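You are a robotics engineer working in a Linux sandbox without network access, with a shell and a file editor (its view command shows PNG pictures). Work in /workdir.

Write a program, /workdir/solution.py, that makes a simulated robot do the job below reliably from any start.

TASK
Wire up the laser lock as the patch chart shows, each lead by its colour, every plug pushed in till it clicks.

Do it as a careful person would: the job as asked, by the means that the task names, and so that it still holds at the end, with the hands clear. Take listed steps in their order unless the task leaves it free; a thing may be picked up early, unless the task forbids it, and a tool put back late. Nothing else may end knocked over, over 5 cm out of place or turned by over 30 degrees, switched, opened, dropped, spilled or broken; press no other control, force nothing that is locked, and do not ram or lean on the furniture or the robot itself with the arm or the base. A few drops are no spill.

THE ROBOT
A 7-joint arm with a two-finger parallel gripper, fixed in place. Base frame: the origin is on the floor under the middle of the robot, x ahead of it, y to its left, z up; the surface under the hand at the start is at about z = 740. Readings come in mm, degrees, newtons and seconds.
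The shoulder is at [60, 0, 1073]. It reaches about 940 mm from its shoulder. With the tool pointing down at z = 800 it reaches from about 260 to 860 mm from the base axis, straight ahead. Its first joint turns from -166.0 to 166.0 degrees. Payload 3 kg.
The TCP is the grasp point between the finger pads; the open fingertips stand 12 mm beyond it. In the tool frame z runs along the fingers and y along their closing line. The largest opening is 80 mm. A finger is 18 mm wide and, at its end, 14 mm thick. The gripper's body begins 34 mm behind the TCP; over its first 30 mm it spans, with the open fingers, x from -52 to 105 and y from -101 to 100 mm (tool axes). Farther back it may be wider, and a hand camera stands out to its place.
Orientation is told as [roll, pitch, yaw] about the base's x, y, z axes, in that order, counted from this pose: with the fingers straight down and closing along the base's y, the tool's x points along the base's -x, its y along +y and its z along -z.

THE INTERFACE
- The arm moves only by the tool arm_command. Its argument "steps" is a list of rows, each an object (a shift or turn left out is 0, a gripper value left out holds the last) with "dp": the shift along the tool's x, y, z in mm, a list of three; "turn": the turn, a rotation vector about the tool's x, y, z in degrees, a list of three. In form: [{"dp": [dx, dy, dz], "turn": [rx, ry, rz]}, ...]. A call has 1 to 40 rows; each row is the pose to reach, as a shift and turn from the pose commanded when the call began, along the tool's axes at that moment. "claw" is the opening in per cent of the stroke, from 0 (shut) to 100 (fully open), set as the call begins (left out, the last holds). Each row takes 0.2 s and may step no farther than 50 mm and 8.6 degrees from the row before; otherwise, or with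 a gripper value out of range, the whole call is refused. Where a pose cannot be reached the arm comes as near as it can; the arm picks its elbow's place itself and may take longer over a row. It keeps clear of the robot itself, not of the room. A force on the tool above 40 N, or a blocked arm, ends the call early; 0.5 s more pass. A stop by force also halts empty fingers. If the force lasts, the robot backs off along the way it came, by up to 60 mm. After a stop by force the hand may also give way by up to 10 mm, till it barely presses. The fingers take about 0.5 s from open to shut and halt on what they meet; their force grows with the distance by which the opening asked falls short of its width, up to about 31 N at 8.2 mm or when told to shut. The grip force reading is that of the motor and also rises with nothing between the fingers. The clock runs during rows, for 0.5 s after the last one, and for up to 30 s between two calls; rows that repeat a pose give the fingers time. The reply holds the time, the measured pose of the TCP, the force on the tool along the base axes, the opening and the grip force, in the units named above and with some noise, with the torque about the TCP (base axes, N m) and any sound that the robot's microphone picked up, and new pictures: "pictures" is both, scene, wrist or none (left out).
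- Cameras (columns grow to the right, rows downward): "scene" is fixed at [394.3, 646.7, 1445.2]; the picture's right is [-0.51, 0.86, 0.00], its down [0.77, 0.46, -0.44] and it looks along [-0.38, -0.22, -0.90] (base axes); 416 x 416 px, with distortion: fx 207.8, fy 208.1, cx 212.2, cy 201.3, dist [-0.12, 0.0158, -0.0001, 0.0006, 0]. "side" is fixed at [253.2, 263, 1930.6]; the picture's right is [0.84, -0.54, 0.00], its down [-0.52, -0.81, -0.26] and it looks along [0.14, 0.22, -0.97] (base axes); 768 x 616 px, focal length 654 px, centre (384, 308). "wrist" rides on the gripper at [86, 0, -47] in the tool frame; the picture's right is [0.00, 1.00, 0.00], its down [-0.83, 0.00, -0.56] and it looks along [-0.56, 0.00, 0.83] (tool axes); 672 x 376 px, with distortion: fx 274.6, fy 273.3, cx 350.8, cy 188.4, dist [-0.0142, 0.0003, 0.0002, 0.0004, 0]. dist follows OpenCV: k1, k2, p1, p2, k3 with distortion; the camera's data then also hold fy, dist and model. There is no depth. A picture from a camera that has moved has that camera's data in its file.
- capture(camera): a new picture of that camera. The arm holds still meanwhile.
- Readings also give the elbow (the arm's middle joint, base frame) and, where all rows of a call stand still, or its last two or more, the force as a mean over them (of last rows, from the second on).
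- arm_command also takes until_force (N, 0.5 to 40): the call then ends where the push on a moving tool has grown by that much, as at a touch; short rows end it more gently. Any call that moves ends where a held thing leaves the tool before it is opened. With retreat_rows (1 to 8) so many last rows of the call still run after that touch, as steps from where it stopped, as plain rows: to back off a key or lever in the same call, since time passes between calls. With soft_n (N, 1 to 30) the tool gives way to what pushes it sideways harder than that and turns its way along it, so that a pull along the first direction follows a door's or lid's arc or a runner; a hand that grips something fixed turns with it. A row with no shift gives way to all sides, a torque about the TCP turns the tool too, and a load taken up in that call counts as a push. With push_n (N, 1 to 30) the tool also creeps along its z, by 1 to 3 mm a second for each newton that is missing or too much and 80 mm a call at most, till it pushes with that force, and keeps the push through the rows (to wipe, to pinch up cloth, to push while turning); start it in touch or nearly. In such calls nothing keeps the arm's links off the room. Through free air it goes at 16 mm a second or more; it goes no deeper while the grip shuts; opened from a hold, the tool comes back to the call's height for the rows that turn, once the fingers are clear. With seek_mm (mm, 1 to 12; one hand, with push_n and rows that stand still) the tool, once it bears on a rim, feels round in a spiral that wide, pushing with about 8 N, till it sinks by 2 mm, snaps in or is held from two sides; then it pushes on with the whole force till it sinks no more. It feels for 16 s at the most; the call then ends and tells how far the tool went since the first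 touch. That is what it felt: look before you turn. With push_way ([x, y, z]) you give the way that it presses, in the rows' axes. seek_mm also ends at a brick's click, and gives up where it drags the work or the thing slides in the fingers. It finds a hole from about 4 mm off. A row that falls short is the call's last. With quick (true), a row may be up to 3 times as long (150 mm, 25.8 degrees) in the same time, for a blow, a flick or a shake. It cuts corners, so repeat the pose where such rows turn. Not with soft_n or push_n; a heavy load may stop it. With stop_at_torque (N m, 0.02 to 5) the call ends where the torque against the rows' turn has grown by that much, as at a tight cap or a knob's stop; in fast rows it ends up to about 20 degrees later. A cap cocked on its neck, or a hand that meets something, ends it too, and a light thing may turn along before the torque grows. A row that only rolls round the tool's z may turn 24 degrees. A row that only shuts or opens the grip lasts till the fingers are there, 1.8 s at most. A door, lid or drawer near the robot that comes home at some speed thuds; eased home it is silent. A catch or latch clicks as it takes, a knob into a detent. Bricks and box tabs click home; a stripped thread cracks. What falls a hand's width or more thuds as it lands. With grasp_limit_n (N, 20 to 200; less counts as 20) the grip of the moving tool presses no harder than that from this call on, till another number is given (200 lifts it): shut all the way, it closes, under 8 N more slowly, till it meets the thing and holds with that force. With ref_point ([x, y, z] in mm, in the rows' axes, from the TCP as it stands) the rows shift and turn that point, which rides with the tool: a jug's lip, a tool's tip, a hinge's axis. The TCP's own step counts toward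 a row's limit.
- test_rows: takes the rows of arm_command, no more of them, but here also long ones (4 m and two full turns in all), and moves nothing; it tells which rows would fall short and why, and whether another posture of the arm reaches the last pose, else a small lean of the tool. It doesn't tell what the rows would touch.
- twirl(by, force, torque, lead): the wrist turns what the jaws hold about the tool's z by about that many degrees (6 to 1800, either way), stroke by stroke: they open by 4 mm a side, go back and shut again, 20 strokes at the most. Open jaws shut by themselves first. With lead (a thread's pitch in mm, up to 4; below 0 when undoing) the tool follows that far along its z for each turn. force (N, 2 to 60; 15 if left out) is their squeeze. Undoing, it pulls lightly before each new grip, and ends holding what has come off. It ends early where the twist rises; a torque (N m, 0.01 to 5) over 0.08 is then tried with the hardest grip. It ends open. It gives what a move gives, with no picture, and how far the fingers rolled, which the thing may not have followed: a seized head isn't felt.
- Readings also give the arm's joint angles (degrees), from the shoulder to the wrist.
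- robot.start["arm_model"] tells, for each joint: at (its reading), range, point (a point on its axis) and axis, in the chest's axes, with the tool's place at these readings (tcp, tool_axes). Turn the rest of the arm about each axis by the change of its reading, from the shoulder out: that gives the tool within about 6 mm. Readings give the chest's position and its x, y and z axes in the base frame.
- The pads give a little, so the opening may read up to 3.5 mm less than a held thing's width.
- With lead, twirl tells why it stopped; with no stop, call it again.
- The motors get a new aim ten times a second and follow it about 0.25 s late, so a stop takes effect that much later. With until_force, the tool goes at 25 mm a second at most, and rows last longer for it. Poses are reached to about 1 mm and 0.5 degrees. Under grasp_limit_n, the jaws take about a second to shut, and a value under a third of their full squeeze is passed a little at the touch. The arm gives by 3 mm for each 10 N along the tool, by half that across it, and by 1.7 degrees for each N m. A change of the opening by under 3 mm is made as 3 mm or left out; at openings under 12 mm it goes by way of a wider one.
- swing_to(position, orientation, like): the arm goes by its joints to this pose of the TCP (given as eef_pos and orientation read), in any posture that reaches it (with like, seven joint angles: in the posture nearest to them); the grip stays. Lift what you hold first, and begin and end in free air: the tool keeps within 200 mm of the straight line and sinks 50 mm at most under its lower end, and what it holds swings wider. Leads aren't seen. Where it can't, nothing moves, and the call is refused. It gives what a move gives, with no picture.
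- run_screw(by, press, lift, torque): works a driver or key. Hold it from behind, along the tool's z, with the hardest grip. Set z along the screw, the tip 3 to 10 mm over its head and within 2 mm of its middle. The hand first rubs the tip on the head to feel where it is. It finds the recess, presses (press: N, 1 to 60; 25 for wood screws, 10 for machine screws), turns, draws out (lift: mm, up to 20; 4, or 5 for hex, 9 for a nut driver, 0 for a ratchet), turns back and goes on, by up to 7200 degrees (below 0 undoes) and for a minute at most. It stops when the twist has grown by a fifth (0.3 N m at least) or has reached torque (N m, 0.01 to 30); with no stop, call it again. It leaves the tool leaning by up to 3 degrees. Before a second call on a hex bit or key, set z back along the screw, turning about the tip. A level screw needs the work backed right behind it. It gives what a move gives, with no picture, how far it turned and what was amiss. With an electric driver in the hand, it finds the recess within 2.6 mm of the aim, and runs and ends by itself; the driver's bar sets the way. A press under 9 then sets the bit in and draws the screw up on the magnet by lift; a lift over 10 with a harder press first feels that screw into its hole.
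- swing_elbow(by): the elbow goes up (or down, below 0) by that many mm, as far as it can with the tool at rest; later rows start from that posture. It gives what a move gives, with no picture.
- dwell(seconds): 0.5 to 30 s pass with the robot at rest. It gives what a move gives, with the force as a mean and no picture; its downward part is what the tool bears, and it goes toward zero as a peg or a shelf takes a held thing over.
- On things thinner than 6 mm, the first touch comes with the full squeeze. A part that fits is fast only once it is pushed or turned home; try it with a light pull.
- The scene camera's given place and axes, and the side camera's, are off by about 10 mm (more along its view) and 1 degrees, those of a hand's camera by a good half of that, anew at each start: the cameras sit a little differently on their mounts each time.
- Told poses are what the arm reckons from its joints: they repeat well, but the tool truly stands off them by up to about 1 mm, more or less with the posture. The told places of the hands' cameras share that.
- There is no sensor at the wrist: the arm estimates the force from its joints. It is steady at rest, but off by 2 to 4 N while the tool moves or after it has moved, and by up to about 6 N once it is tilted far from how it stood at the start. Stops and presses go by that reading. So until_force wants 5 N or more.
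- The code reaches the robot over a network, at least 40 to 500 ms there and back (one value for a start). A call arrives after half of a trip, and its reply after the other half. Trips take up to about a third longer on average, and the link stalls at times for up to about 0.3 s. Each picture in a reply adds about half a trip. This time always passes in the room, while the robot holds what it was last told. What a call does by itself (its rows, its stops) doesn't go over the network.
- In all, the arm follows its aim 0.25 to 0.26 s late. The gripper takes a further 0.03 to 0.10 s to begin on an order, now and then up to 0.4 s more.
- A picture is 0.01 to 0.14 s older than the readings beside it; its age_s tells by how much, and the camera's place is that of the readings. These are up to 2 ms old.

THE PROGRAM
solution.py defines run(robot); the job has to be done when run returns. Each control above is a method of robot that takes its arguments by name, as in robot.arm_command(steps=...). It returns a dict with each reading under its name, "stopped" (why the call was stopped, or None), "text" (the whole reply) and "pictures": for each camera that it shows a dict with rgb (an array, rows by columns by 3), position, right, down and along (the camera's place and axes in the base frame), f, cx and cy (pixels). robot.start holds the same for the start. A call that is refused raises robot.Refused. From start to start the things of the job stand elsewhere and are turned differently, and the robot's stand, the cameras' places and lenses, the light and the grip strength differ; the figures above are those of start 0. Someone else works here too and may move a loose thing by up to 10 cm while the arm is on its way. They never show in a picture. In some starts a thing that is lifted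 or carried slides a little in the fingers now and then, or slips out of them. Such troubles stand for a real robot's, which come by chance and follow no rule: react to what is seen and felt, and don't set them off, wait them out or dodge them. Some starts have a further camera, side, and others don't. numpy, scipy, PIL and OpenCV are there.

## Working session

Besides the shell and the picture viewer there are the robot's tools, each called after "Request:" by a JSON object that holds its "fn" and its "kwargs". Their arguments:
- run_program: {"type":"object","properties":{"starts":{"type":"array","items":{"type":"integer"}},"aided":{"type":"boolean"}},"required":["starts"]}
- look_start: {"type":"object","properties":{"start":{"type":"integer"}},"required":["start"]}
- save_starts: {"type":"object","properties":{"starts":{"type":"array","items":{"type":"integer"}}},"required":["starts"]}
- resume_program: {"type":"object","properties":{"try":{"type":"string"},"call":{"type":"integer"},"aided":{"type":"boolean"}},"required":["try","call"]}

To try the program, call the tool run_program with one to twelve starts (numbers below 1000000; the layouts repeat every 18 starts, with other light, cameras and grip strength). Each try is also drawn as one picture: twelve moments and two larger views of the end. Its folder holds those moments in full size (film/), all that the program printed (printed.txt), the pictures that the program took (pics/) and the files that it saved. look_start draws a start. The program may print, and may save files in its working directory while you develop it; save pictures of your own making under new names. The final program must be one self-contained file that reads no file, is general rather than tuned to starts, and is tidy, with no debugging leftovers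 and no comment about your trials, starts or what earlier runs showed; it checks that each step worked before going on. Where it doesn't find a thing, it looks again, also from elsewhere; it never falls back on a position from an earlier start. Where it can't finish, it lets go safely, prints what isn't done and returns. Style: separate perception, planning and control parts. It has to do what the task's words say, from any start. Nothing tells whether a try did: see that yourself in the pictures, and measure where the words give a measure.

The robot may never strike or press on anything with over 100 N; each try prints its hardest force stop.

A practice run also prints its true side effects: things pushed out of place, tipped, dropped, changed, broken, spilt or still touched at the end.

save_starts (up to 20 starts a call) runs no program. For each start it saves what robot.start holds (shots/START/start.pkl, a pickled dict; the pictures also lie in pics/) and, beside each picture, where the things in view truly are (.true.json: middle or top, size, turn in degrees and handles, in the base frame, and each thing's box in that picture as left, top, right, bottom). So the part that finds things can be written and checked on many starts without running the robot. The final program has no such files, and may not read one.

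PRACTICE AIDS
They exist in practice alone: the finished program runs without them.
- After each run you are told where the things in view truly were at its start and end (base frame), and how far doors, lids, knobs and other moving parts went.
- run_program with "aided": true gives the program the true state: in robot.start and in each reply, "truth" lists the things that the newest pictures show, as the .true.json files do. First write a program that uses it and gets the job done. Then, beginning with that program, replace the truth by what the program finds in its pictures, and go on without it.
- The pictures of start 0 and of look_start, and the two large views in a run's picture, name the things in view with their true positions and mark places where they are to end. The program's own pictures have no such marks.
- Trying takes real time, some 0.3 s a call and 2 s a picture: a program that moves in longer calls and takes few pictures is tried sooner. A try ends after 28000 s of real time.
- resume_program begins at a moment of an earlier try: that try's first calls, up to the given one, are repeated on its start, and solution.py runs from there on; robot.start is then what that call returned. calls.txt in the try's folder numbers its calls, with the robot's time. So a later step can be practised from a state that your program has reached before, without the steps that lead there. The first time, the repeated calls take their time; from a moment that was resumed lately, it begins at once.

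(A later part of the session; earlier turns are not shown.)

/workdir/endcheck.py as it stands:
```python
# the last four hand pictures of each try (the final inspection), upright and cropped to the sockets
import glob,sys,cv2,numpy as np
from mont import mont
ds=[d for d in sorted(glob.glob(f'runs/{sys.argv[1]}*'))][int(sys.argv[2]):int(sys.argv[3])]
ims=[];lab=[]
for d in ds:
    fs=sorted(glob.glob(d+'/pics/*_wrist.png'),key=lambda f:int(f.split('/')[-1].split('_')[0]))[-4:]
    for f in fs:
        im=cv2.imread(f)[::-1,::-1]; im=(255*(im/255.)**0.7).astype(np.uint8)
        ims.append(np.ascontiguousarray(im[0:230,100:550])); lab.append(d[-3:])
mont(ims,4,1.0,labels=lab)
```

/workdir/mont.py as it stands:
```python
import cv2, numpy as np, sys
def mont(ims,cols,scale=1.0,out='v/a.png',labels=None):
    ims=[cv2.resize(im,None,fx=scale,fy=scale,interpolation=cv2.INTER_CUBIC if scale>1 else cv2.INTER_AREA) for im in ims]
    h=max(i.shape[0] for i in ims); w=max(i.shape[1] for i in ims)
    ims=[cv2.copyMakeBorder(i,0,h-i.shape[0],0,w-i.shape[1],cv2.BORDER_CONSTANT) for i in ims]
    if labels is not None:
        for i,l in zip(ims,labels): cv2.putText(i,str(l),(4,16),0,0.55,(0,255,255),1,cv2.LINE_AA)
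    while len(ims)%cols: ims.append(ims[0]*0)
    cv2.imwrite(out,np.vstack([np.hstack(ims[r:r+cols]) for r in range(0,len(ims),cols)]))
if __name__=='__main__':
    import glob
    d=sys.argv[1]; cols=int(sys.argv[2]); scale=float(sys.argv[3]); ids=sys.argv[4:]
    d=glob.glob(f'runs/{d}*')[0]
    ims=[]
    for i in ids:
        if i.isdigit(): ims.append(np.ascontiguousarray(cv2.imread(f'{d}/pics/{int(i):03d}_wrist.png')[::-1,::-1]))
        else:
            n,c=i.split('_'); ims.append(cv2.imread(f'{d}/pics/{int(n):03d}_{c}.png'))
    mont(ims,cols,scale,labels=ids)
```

View /workdir/runs/032_start252/film.png

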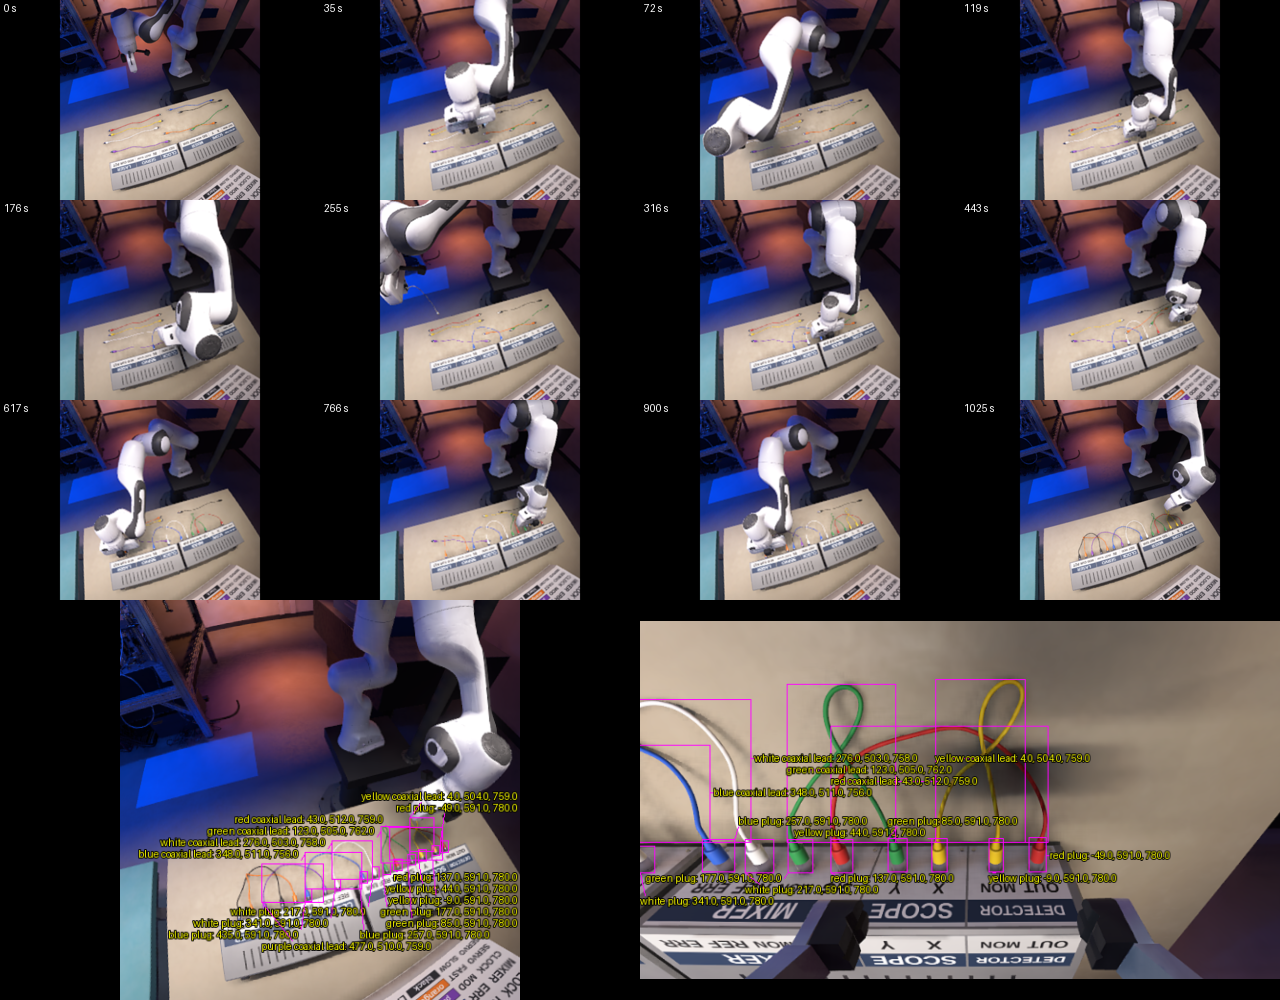

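Request:
{"fn": "run_program", "kwargs": {"starts": [256,257,258,259,260,261]}}

```text
start 256: the program ran to its end; ended at 1173 s after 524 calls; force stops 0; side effects: none; picture: runs/033_start256/film.png
truly, at the start (base frame, mm): red coaxial lead middle [380.0, -492.0, 743.0]; red plug middle [363.0, -317.0, 746.0], turned -174.0 degrees; red plug middle [395.0, -668.0, 746.0], turned 4.0 degrees; yellow coaxial lead middle [545.0, -551.0, 743.0]; yellow plug middle [531.0, -383.0, 747.0], turned 28.0 degrees; yellow plug middle [533.0, -724.0, 746.0], turned -178.0 degrees; green coaxial lead middle [565.0, -16.0, 744.0]; green plug middle [605.0, 155.0, 746.0], turned -13.0 degrees; green plug middle [531.0, -189.0, 746.0], turned 168.0 degrees; white coaxial lead middle [529.0, -482.0, 744.0]; white plug middle [465.0, -320.0, 746.0], turned -162.0 degrees; white plug middle [574.0, -648.0, 746.0], turned 3.0 degrees; blue coaxial lead middle [377.0, 95.0, 743.0]; blue plug middle [379.0, 271.0, 746.0], turned 180.0 degrees; blue plug middle [372.0, -81.0, 746.0], turned -2.0 degrees; purple coaxial lead middle [543.0, -390.0, 744.0]
truly, at the end (base frame, mm): red coaxial lead middle [510.0, 1.0, 759.0]; red plug middle [591.0, 98.0, 780.0], turned 90.0 degrees; red plug middle [591.0, -87.0, 780.0], turned 91.0 degrees; yellow coaxial lead middle [499.0, 26.0, 759.0]; yellow plug middle [591.0, 6.0, 780.0], turned 90.0 degrees; yellow plug middle [591.0, 59.0, 780.0], turned -92.0 degrees; green coaxial lead middle [502.0, -78.0, 757.0]; green plug middle [591.0, -127.0, 780.0], turned 89.0 degrees; green plug middle [591.0, -34.0, 780.0], turned 97.0 degrees; white coaxial lead middle [503.0, -219.0, 759.0]; white plug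 middle [591.0, -292.0, 780.0], turned -90.0 degrees; white plug middle [591.0, -168.0, 780.0], turned -92.0 degrees; blue coaxial lead middle [511.0, -303.0, 757.0]; blue plug middle [591.0, -208.0, 780.0], turned 93.0 degrees; blue plug middle [591.0, -385.0, 780.0], turned 92.0 degrees; purple coaxial lead middle [510.0, -428.0, 759.0]
red plug clicked into MIXER SIG
red plug clicked into DETECTOR OUT
blue plug clicked into MIXER ERR
blue plug clicked into SERVO IN
purple plug clicked into CLOCK MOD
purple plug clicked into LASER MOD
black plug clicked into LASER PZT
black plug clicked into SERVO SLOW
yellow plug clicked into SCOPE X
yellow plug clicked into DETECTOR MON
green plug clicked into MIXER MON
green plug clicked into SCOPE Y
orange plug clicked into LASER CUR
orange plug clicked into SERVO FAST
white plug clicked into MIXER REF
white plug clicked into CLOCK REF
all eight leads are in, and every plug has clicked

start 257: the program ran to its end; ended at 1052 s after 470 calls; force stops 0; side effects: none; picture: runs/033_start257/film.png
truly, at the start (base frame, mm): red coaxial lead middle [642.0, -168.0, 743.0]; red plug middle [519.0, -42.0, 746.0], turned -135.0 degrees; red plug middle [764.0, -295.0, 746.0], turned 43.0 degrees; yellow coaxial lead middle [692.0, -135.0, 743.0]; yellow plug middle [548.0, -35.0, 746.0], turned 61.0 degrees; yellow plug middle [824.0, -252.0, 746.0], turned -132.0 degrees; green coaxial lead middle [377.0, 359.0, 743.0]; green plug middle [270.0, 499.0, 746.0], turned 42.0 degrees; green plug middle [481.0, 216.0, 746.0], turned -140.0 degrees; white coaxial lead middle [643.0, -61.0, 743.0]; white plug middle [521.0, 66.0, 746.0], turned 43.0 degrees; white plug middle [766.0, -187.0, 746.0], turned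 -133.0 degrees; blue coaxial lead middle [264.0, 192.0, 743.0]; blue plug middle [141.0, 318.0, 746.0], turned -135.0 degrees; blue plug middle [386.0, 65.0, 746.0], turned 43.0 degrees; purple coaxial lead middle [741.0, -16.0, 743.0]
truly, at the end (base frame, mm): red coaxial lead middle [358.0, 293.0, 762.0]; red plug middle [480.0, 285.0, 780.0], turned 130.0 degrees; red plug middle [348.0, 417.0, 781.0], turned 138.0 degrees; yellow coaxial lead middle [332.0, 304.0, 758.0]; yellow plug middle [414.0, 351.0, 780.0], turned -41.0 degrees; yellow plug middle [377.0, 389.0, 780.0], turned -46.0 degrees; green coaxial lead middle [410.0, 228.0, 759.0]; green plug middle [508.0, 257.0, 780.0], turned 121.0 degrees; green plug middle [442.0, 323.0, 780.0], turned -47.0 degrees; white coaxial lead middle [524.0, 117.0, 761.0]; white plug middle [537.0, 229.0, 780.0], turned -46.0 degrees; white plug middle [624.0, 141.0, 781.0], turned 108.0 degrees; blue coaxial lead middle [572.0, 78.0, 757.0]; blue plug middle [565.0, 201.0, 780.0], turned 132.0 degrees; blue plug middle [690.0, 75.0, 780.0], turned 135.0 degrees; purple coaxial lead middle [664.0, -12.0, 759.0]
yellow plug clicked into SCOPE X
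yellow plug clicked into DETECTOR MON
red plug clicked into MIXER SIG
red plug clicked into DETECTOR OUT
blue plug clicked into MIXER ERR
blue plug clicked into SERVO IN
white plug clicked into CLOCK REF
white plug clicked into MIXER REF
purple plug clicked into CLOCK MOD
purple plug clicked into LASER MOD
black plug clicked into LASER PZT
black plug clicked into SERVO SLOW
trying again: the arm would not get through with the orange plug
orange plug clicked into LASER CUR
orange plug clicked into SERVO FAST
green plug clicked into MIXER MON
green plug clicked into SCOPE Y
all eight leads are in, and every plug has clicked

start 258: the program ran to its end; ended at 1391 s after 638 calls; force stops 0; side effects: none; picture: runs/033_start258/film.png
truly, at the start (base frame, mm): red coaxial lead middle [466.0, 364.0, 743.0]; red plug middle [290.0, 366.0, 746.0], turned -90.0 degrees; red plug middle [642.0, 360.0, 746.0], turned 88.0 degrees; yellow coaxial lead middle [494.0, 480.0, 743.0]; yellow plug middle [327.0, 522.0, 746.0], turned -119.0 degrees; yellow plug middle [667.0, 494.0, 746.0], turned 99.0 degrees; green coaxial lead middle [-129.0, 582.0, 743.0]; green plug middle [-304.0, 602.0, 746.0], turned -97.0 degrees; green plug middle [46.0, 560.0, 746.0], turned 82.0 degrees; white coaxial lead middle [353.0, 543.0, 743.0]; white plug middle [177.0, 524.0, 746.0], turned -84.0 degrees; white plug middle [528.0, 560.0, 746.0], turned 95.0 degrees; blue coaxial lead middle [-91.0, 397.0, 743.0]; blue plug middle [-267.0, 389.0, 746.0], turned -87.0 degrees; blue plug middle [85.0, 403.0, 746.0], turned 91.0 degrees; purple coaxial lead middle [334.0, 439.0, 744.0]
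truly, at the end (base frame, mm): red coaxial lead middle [-77.0, 557.0, 763.0]; red plug middle [-149.0, 591.0, 780.0], turned 0.0 degrees; red plug middle [37.0, 591.0, 780.0], turned -178.0 degrees; yellow coaxial lead middle [-100.0, 506.0, 757.0]; yellow plug middle [-109.0, 591.0, 780.0], turned 2.0 degrees; yellow plug middle [-56.0, 591.0, 780.0], turned 175.0 degrees; green coaxial lead middle [30.0, 501.0, 758.0]; green plug middle [77.0, 591.0, 780.0], turned 179.0 degrees; green plug middle [-16.0, 591.0, 780.0], turned -6.0 degrees; white coaxial lead middle [172.0, 503.0, 758.0]; white plug middle [242.0, 591.0, 780.0], turned 3.0 degrees; white plug middle [117.0, 591.0, 780.0], turned -1.0 degrees; blue coaxial lead middle [252.0, 511.0, 757.0]; blue plug middle [158.0, 591.0, 780.0], turned 176.0 degrees; blue plug middle [334.0, 591.0, 780.0], turned -180.0 degrees; purple coaxial lead middle [381.0, 511.0, 759.0]
blue plug clicked into MIXER ERR
blue plug clicked into SERVO IN
red plug clicked into MIXER SIG
trying again: the arm did not get through with the plug
red plug clicked into DETECTOR OUT
purple plug clicked into LASER MOD
purple plug clicked into CLOCK MOD
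white plug clicked into MIXER REF
white plug clicked into CLOCK REF
trying again: no room for the hand at the black plug
trying again: no room for the hand at the black plug
trying again: the arm would not get through with the black plug
black plug clicked into LASER PZT
black plug clicked into SERVO SLOW
orange plug clicked into SERVO FAST
orange plug clicked into LASER CUR
yellow plug clicked into SCOPE X
yellow plug clicked into DETECTOR MON
green plug clicked into MIXER MON
green plug clicked into SCOPE Y
all eight leads are in, and every plug has clicked

start 259: the program ran to its end; ended at 997 s after 497 calls; force stops 0; side effects: none; picture: runs/033_start259/film.png
truly, at the start (base frame, mm): red coaxial lead middle [455.0, 362.0, 743.0]; red plug middle [279.0, 354.0, 746.0], turned -87.0 degrees; red plug middle [631.0, 368.0, 746.0], turned 91.0 degrees; yellow coaxial lead middle [396.0, 416.0, 743.0]; yellow plug middle [220.0, 405.0, 746.0], turned 94.0 degrees; yellow plug middle [572.0, 429.0, 746.0], turned -85.0 degrees; green coaxial lead middle [44.0, 569.0, 743.0]; green plug middle [-130.0, 543.0, 746.0], turned -82.0 degrees; green plug middle [218.0, 594.0, 746.0], turned 97.0 degrees; white coaxial lead middle [311.0, 549.0, 743.0]; white plug middle [135.0, 537.0, 746.0], turned -86.0 degrees; white plug middle [487.0, 559.0, 746.0], turned 93.0 degrees; blue coaxial lead middle [-154.0, 429.0, 743.0]; blue plug middle [-326.0, 468.0, 746.0], turned -102.0 degrees; blue plug middle [18.0, 389.0, 746.0], turned 76.0 degrees; purple coaxial lead middle [481.0, 585.0, 743.0]
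truly, at the end (base frame, mm): red coaxial lead middle [-57.0, 514.0, 757.0]; red plug middle [37.0, 591.0, 780.0], turned 155.0 degrees; red plug middle [-149.0, 591.0, 780.0], turned 180.0 degrees; yellow coaxial lead middle [-114.0, 513.0, 759.0]; yellow plug middle [-109.0, 591.0, 780.0], turned 0.0 degrees; yellow plug middle [-55.0, 591.0, 780.0], turned -19.0 degrees; green coaxial lead middle [22.0, 501.0, 759.0]; green plug middle [-16.0, 591.0, 780.0], turned -78.0 degrees; green plug middle [77.0, 591.0, 780.0], turned -179.0 degrees; white coaxial lead middle [182.0, 503.0, 758.0]; white plug middle [241.0, 591.0, 780.0], turned 180.0 degrees; white plug middle [117.0, 591.0, 780.0], turned -180.0 degrees; blue coaxial lead middle [253.0, 510.0, 758.0]; blue plug middle [334.0, 591.0, 780.0], turned 175.0 degrees; blue plug middle [158.0, 591.0, 780.0], turned 0.0 degrees; purple coaxial lead middle [378.0, 510.0, 759.0]
blue plug clicked into SERVO IN
blue plug clicked into MIXER ERR
red plug clicked into MIXER SIG
red plug clicked into DETECTOR OUT
yellow plug clicked into SCOPE X
trying again: the arm did not get through with the plug
yellow plug clicked into DETECTOR MON
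green plug clicked into SCOPE Y
green plug clicked into MIXER MON
black plug clicked into SERVO SLOW
black plug clicked into LASER PZT
orange plug clicked into SERVO FAST
orange plug clicked into LASER CUR
white plug clicked into MIXER REF
white plug clicked into CLOCK REF
purple plug clicked into CLOCK MOD
purple plug clicked into LASER MOD
all eight leads are in, and every plug has clicked

start 260: the program ran to its end; ended at 951 s after 453 calls; force stops 0; side effects: none; picture: runs/033_start260/film.png
truly, at the start (base frame, mm): red coaxial lead middle [451.0, 134.0, 743.0]; red plug middle [326.0, 258.0, 746.0], turned -134.0 degrees; red plug middle [576.0, 10.0, 746.0], turned 44.0 degrees; yellow coaxial lead middle [629.0, 207.0, 743.0]; yellow plug middle [475.0, 292.0, 746.0], turned 62.0 degrees; yellow plug middle [784.0, 123.0, 746.0], turned -118.0 degrees; green coaxial lead middle [327.0, 523.0, 743.0]; green plug middle [180.0, 621.0, 746.0], turned -124.0 degrees; green plug middle [473.0, 425.0, 746.0], turned 56.0 degrees; white coaxial lead middle [452.0, 335.0, 743.0]; white plug middle [320.0, 449.0, 746.0], turned 60.0 degrees; white plug middle [555.0, 193.0, 746.0], turned -149.0 degrees; blue coaxial lead middle [126.0, 544.0, 743.0]; blue plug middle [12.0, 674.0, 746.0], turned -131.0 degrees; blue plug middle [239.0, 413.0, 746.0], turned 49.0 degrees; purple coaxial lead middle [407.0, 208.0, 743.0]
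truly, at the end (base frame, mm): red coaxial lead middle [217.0, 579.0, 758.0]; red plug middle [207.0, 700.0, 780.0], turned -45.0 degrees; red plug middle [338.0, 568.0, 780.0], turned 134.0 degrees; yellow coaxial lead middle [194.0, 583.0, 759.0]; yellow plug middle [273.0, 634.0, 780.0], turned 133.0 degrees; yellow plug middle [235.0, 672.0, 780.0], turned -44.0 degrees; green coaxial lead middle [278.0, 503.0, 761.0]; green plug middle [367.0, 540.0, 780.0], turned 141.0 degrees; green plug middle [301.0, 606.0, 781.0], turned 134.0 degrees; white coaxial lead middle [374.0, 407.0, 758.0]; white plug middle [483.0, 424.0, 780.0], turned -46.0 degrees; white plug middle [395.0, 512.0, 781.0], turned -47.0 degrees; blue coaxial lead middle [430.0, 361.0, 757.0]; blue plug middle [423.0, 483.0, 780.0], turned 85.0 degrees; blue plug middle [548.0, 358.0, 780.0], turned 136.0 degrees; purple coaxial lead middle [522.0, 273.0, 756.0]
purple plug clicked into CLOCK MOD
purple plug clicked into LASER MOD
black plug clicked into SERVO SLOW
black plug clicked into LASER PZT
orange plug clicked into SERVO FAST
orange plug clicked into LASER CUR
red plug clicked into MIXER SIG
red plug clicked into DETECTOR OUT
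blue plug clicked into MIXER ERR
blue plug clicked into SERVO IN
white plug clicked into CLOCK REF
white plug clicked into MIXER REF
green plug clicked into MIXER MON
green plug clicked into SCOPE Y
yellow plug clicked into SCOPE X
yellow plug clicked into DETECTOR MON
all eight leads are in, and every plug has clicked

start 261: the program ran to its end; ended at 1038 s after 431 calls; force stops 0; side effects: none; picture: runs/033_start261/film.png
truly, at the start (base frame, mm): red coaxial lead middle [500.0, 413.0, 743.0]; red plug middle [324.0, 404.0, 746.0], turned -87.0 degrees; red plug middle [676.0, 420.0, 746.0], turned 92.0 degrees; yellow coaxial lead middle [465.0, 479.0, 743.0]; yellow plug middle [288.0, 488.0, 746.0], turned 87.0 degrees; yellow plug middle [641.0, 472.0, 746.0], turned -92.0 degrees; green coaxial lead middle [-45.0, 601.0, 743.0]; green plug middle [-220.0, 613.0, 746.0], turned -94.0 degrees; green plug middle [128.0, 573.0, 746.0], turned 77.0 degrees; white coaxial lead middle [516.0, 527.0, 743.0]; white plug middle [340.0, 525.0, 746.0], turned -89.0 degrees; white plug middle [692.0, 529.0, 746.0], turned 90.0 degrees; blue coaxial lead middle [-29.0, 430.0, 743.0]; blue plug middle [-205.0, 437.0, 746.0], turned -92.0 degrees; blue plug middle [147.0, 421.0, 746.0], turned 87.0 degrees; purple coaxial lead middle [460.0, 593.0, 743.0]
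truly, at the end (base frame, mm): red coaxial lead middle [3.0, 561.0, 761.0]; red plug middle [-98.0, 641.0, 780.0], turned 179.0 degrees; red plug middle [88.0, 641.0, 780.0], turned 180.0 degrees; yellow coaxial lead middle [-23.0, 549.0, 758.0]; yellow plug middle [-5.0, 641.0, 780.0], turned -1.0 degrees; yellow plug middle [-58.0, 641.0, 780.0], turned -5.0 degrees; green coaxial lead middle [80.0, 551.0, 758.0]; green plug middle [35.0, 641.0, 780.0], turned 179.0 degrees; green plug middle [128.0, 641.0, 780.0], turned -105.0 degrees; white coaxial lead middle [220.0, 553.0, 759.0]; white plug middle [292.0, 641.0, 781.0], turned 2.0 degrees; white plug middle [168.0, 641.0, 780.0], turned -10.0 degrees; blue coaxial lead middle [305.0, 561.0, 758.0]; blue plug middle [385.0, 641.0, 780.0], turned 177.0 degrees; blue plug middle [208.0, 641.0, 780.0], turned -113.0 degrees; purple coaxial lead middle [428.0, 560.0, 761.0]
blue plug clicked into SERVO IN
blue plug clicked into MIXER ERR
yellow plug clicked into DETECTOR MON
yellow plug clicked into SCOPE X
orange plug clicked into LASER CUR
orange plug clicked into SERVO FAST
white plug clicked into MIXER REF
white plug clicked into CLOCK REF
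purple plug clicked into CLOCK MOD
purple plug clicked into LASER MOD
black plug clicked into LASER PZT
black plug clicked into SERVO SLOW
red plug clicked into MIXER SIG
red plug clicked into DETECTOR OUT
green plug clicked into MIXER MON
green plug clicked into SCOPE Y
all eight leads are in, and every plug has clicked
```

```bash
cd /workdir; python3 endcheck.py 033 0 6; cmp solution.py runs/033_start261/solution.py && echo same; for s in 258 259; do echo == $s; awk '{t=$2; if (t-p>9) print $0, "took", t-p; p=t}' runs/033_start$s/calls.txt | head -30; done; cat rb.py; cat tv.py
```

```text
same
== 258
== 259
# rebuild calibration / planner state from a final-build run's pictures
import glob,json,pickle,cv2,numpy as np
from core import *
def pics(d):
    out={}
    for f in sorted(glob.glob(d+'/pics/*_wrist.png')):
        p=json.load(open(f[:-3]+'json')); p['rgb']=cv2.imread(f)[...,::-1].copy(); out[int(f.split('/')[-1].split('_')[0])]=p
    return out
IN_TOOL=orthonormal(np.array([[0,1,0],[-0.83,0,-0.56],[-0.56,0,0.83]]).T)
def hand_of(p,frame):
    v=View(p,frame); axes=v.axes@IN_TOOL.T
    return hand_pose(v.eye-axes@[86,0,-47],axes)
def calib(P,origin,yaw,ids):
    c=match_socket_row([P[i] for i in ids[:2]],Frame(origin,yaw)); c.add([P[i] for i in ids[:2]])
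    for i in ids[2:]: c.add([P[i]])
    print('sound',c.finish(),c.frame.origin.round(1),round(c.frame.yaw,2))
    return c
def state(start,c,P,ids,filled):
    pl=Planner(Kinematics(pickle.load(open(f'shots/{start}/start.pkl','rb')),c.frame),c.sockets); pl.filled=set(filled)
    V=[TableView(c.view(P[i]),hand_of(P[i],c.frame),80,c.sockets[sorted(filled)]) for i in ids]
    loose=[k for k in COLOURS if len(pl.filled_of(k))<2]
    pl.plugs=distinct([p for v in V for k in loose for p in find_plugs(v,k)])
    pl.cords={k:KDTree(np.vstack([v.cord(k) for v in V]+[np.zeros((0,2))])) for k in COLOURS}
    return pl,V
# top mosaics of the surveys of a final-build run: tv.py RUN ox oy yaw
import sys
from rb import *
from mont import mont
def mosaic(V):
    pts=grid([-270,30,3],[1,0,0],[0,-1,0],1220,330); out=np.zeros((330,1220,3),np.uint8); best=np.full((330,1220),1e9)
    for v in V:
        d=np.where(v.shows(pts,2),np.linalg.norm(pts[...,:2]-v.eye[:2],axis=2),1e10); m=d<best; out[m]=v.sample(pts)[m]; best=np.minimum(best,d)
    return np.ascontiguousarray((255*(out[...,::-1]/255.)**0.7).astype(np.uint8))
def groups(P,F):
    G=[];last=False
    for i,p in P.items():
        h=hand_of(p,F); s=h[2]>165 and h[4]<-3 and h[2]<300
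        if s:
            if not last: G.append([])
            G[-1].append(i)
        last=s
    return G
if __name__=='__main__':
    P=pics(glob.glob(f'runs/{sys.argv[1]}*')[0]); F=Frame([float(sys.argv[2]),float(sys.argv[3]),741],float(sys.argv[4]))
    G=[g for g in groups(P,F) if len(g)>=int(sys.argv[5])][int(sys.argv[6]):int(sys.argv[7])]
    mont([mosaic([View(P[i],F) for i in g[:4]]) for g in G],2,0.8,labels=[str(g[:4]) for g in G])
```

View /workdir/v/a.png

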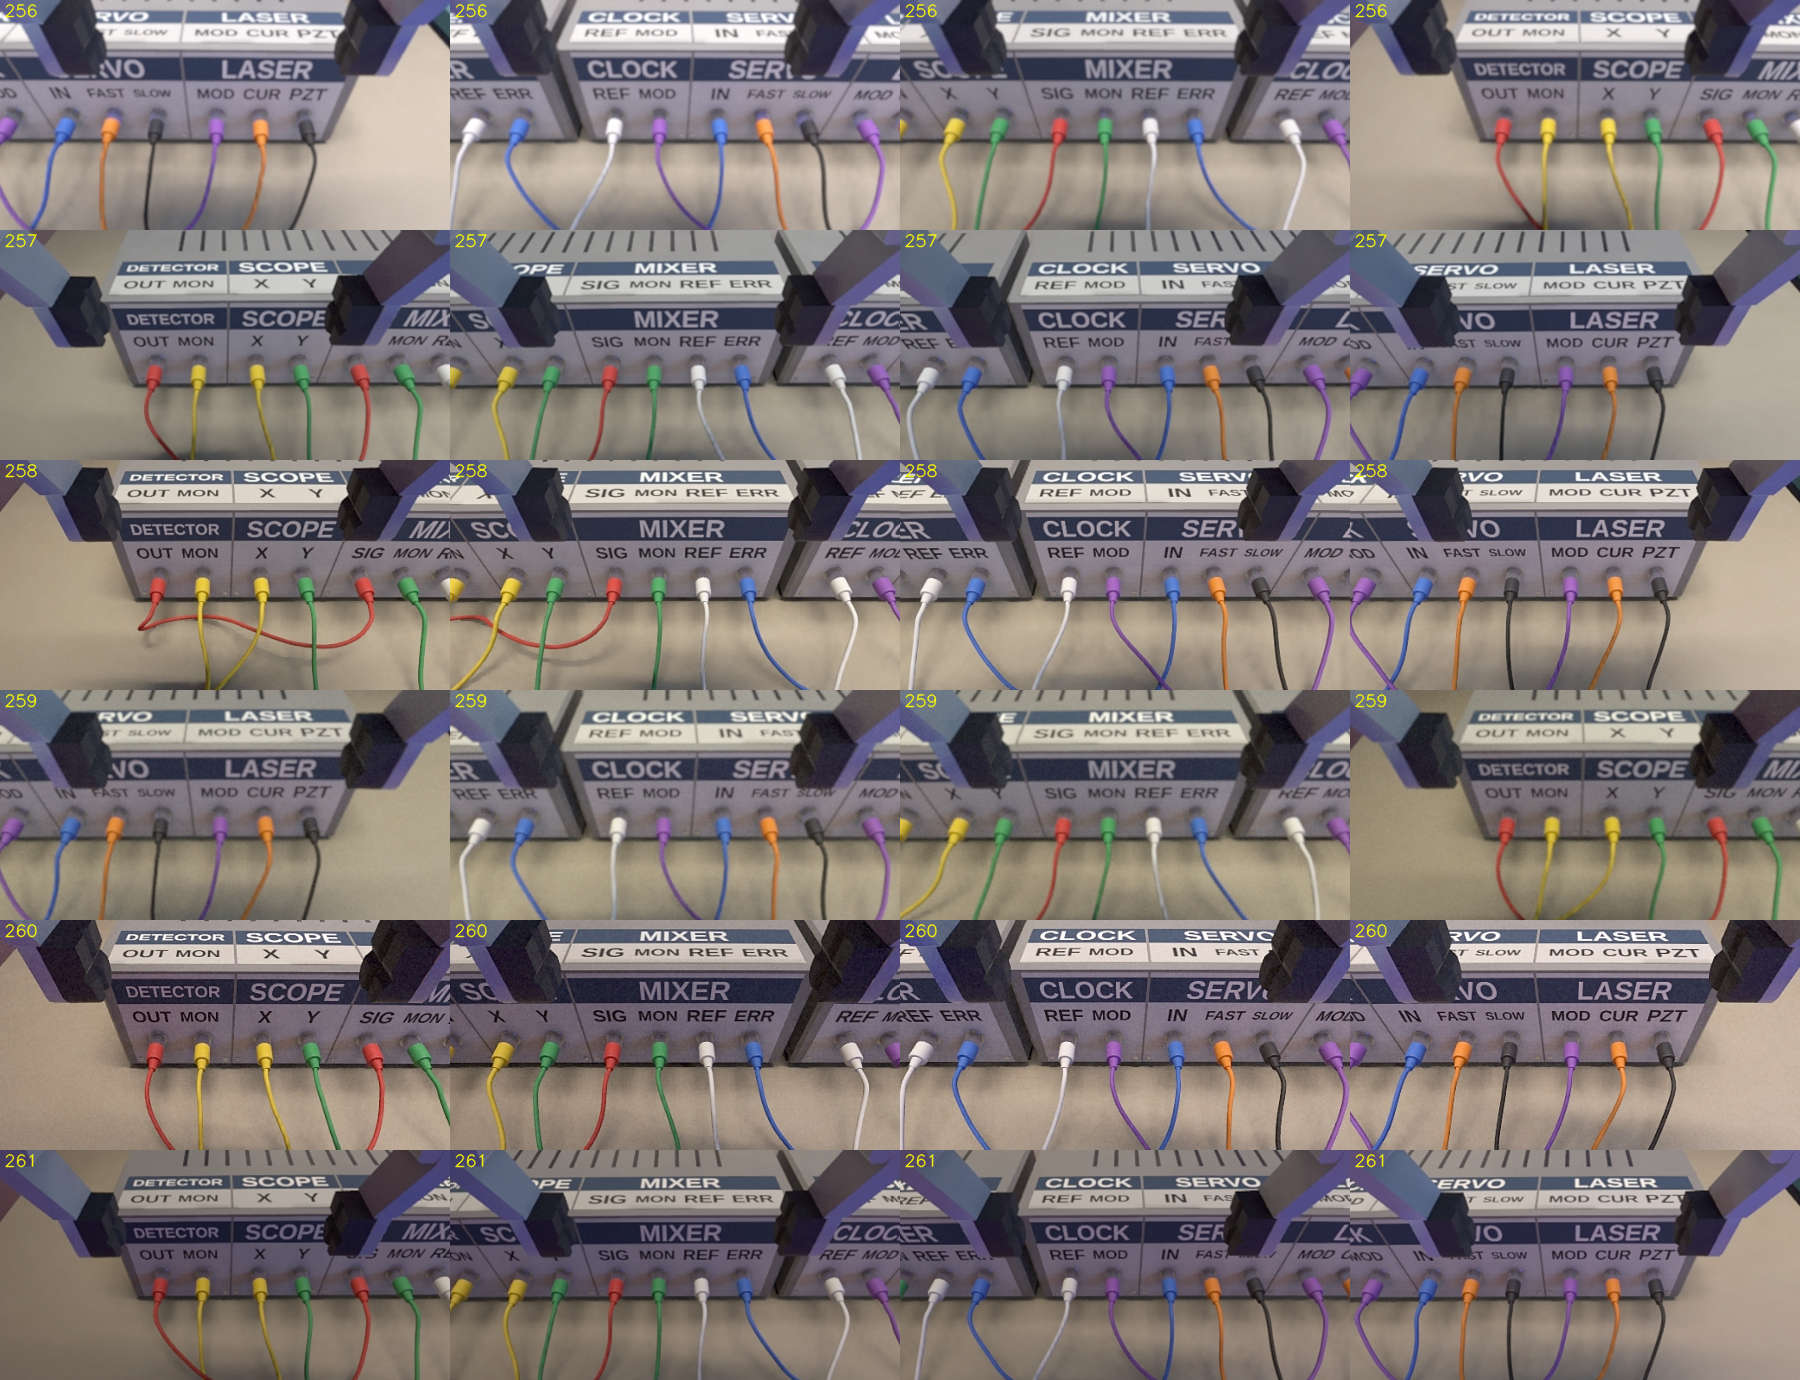

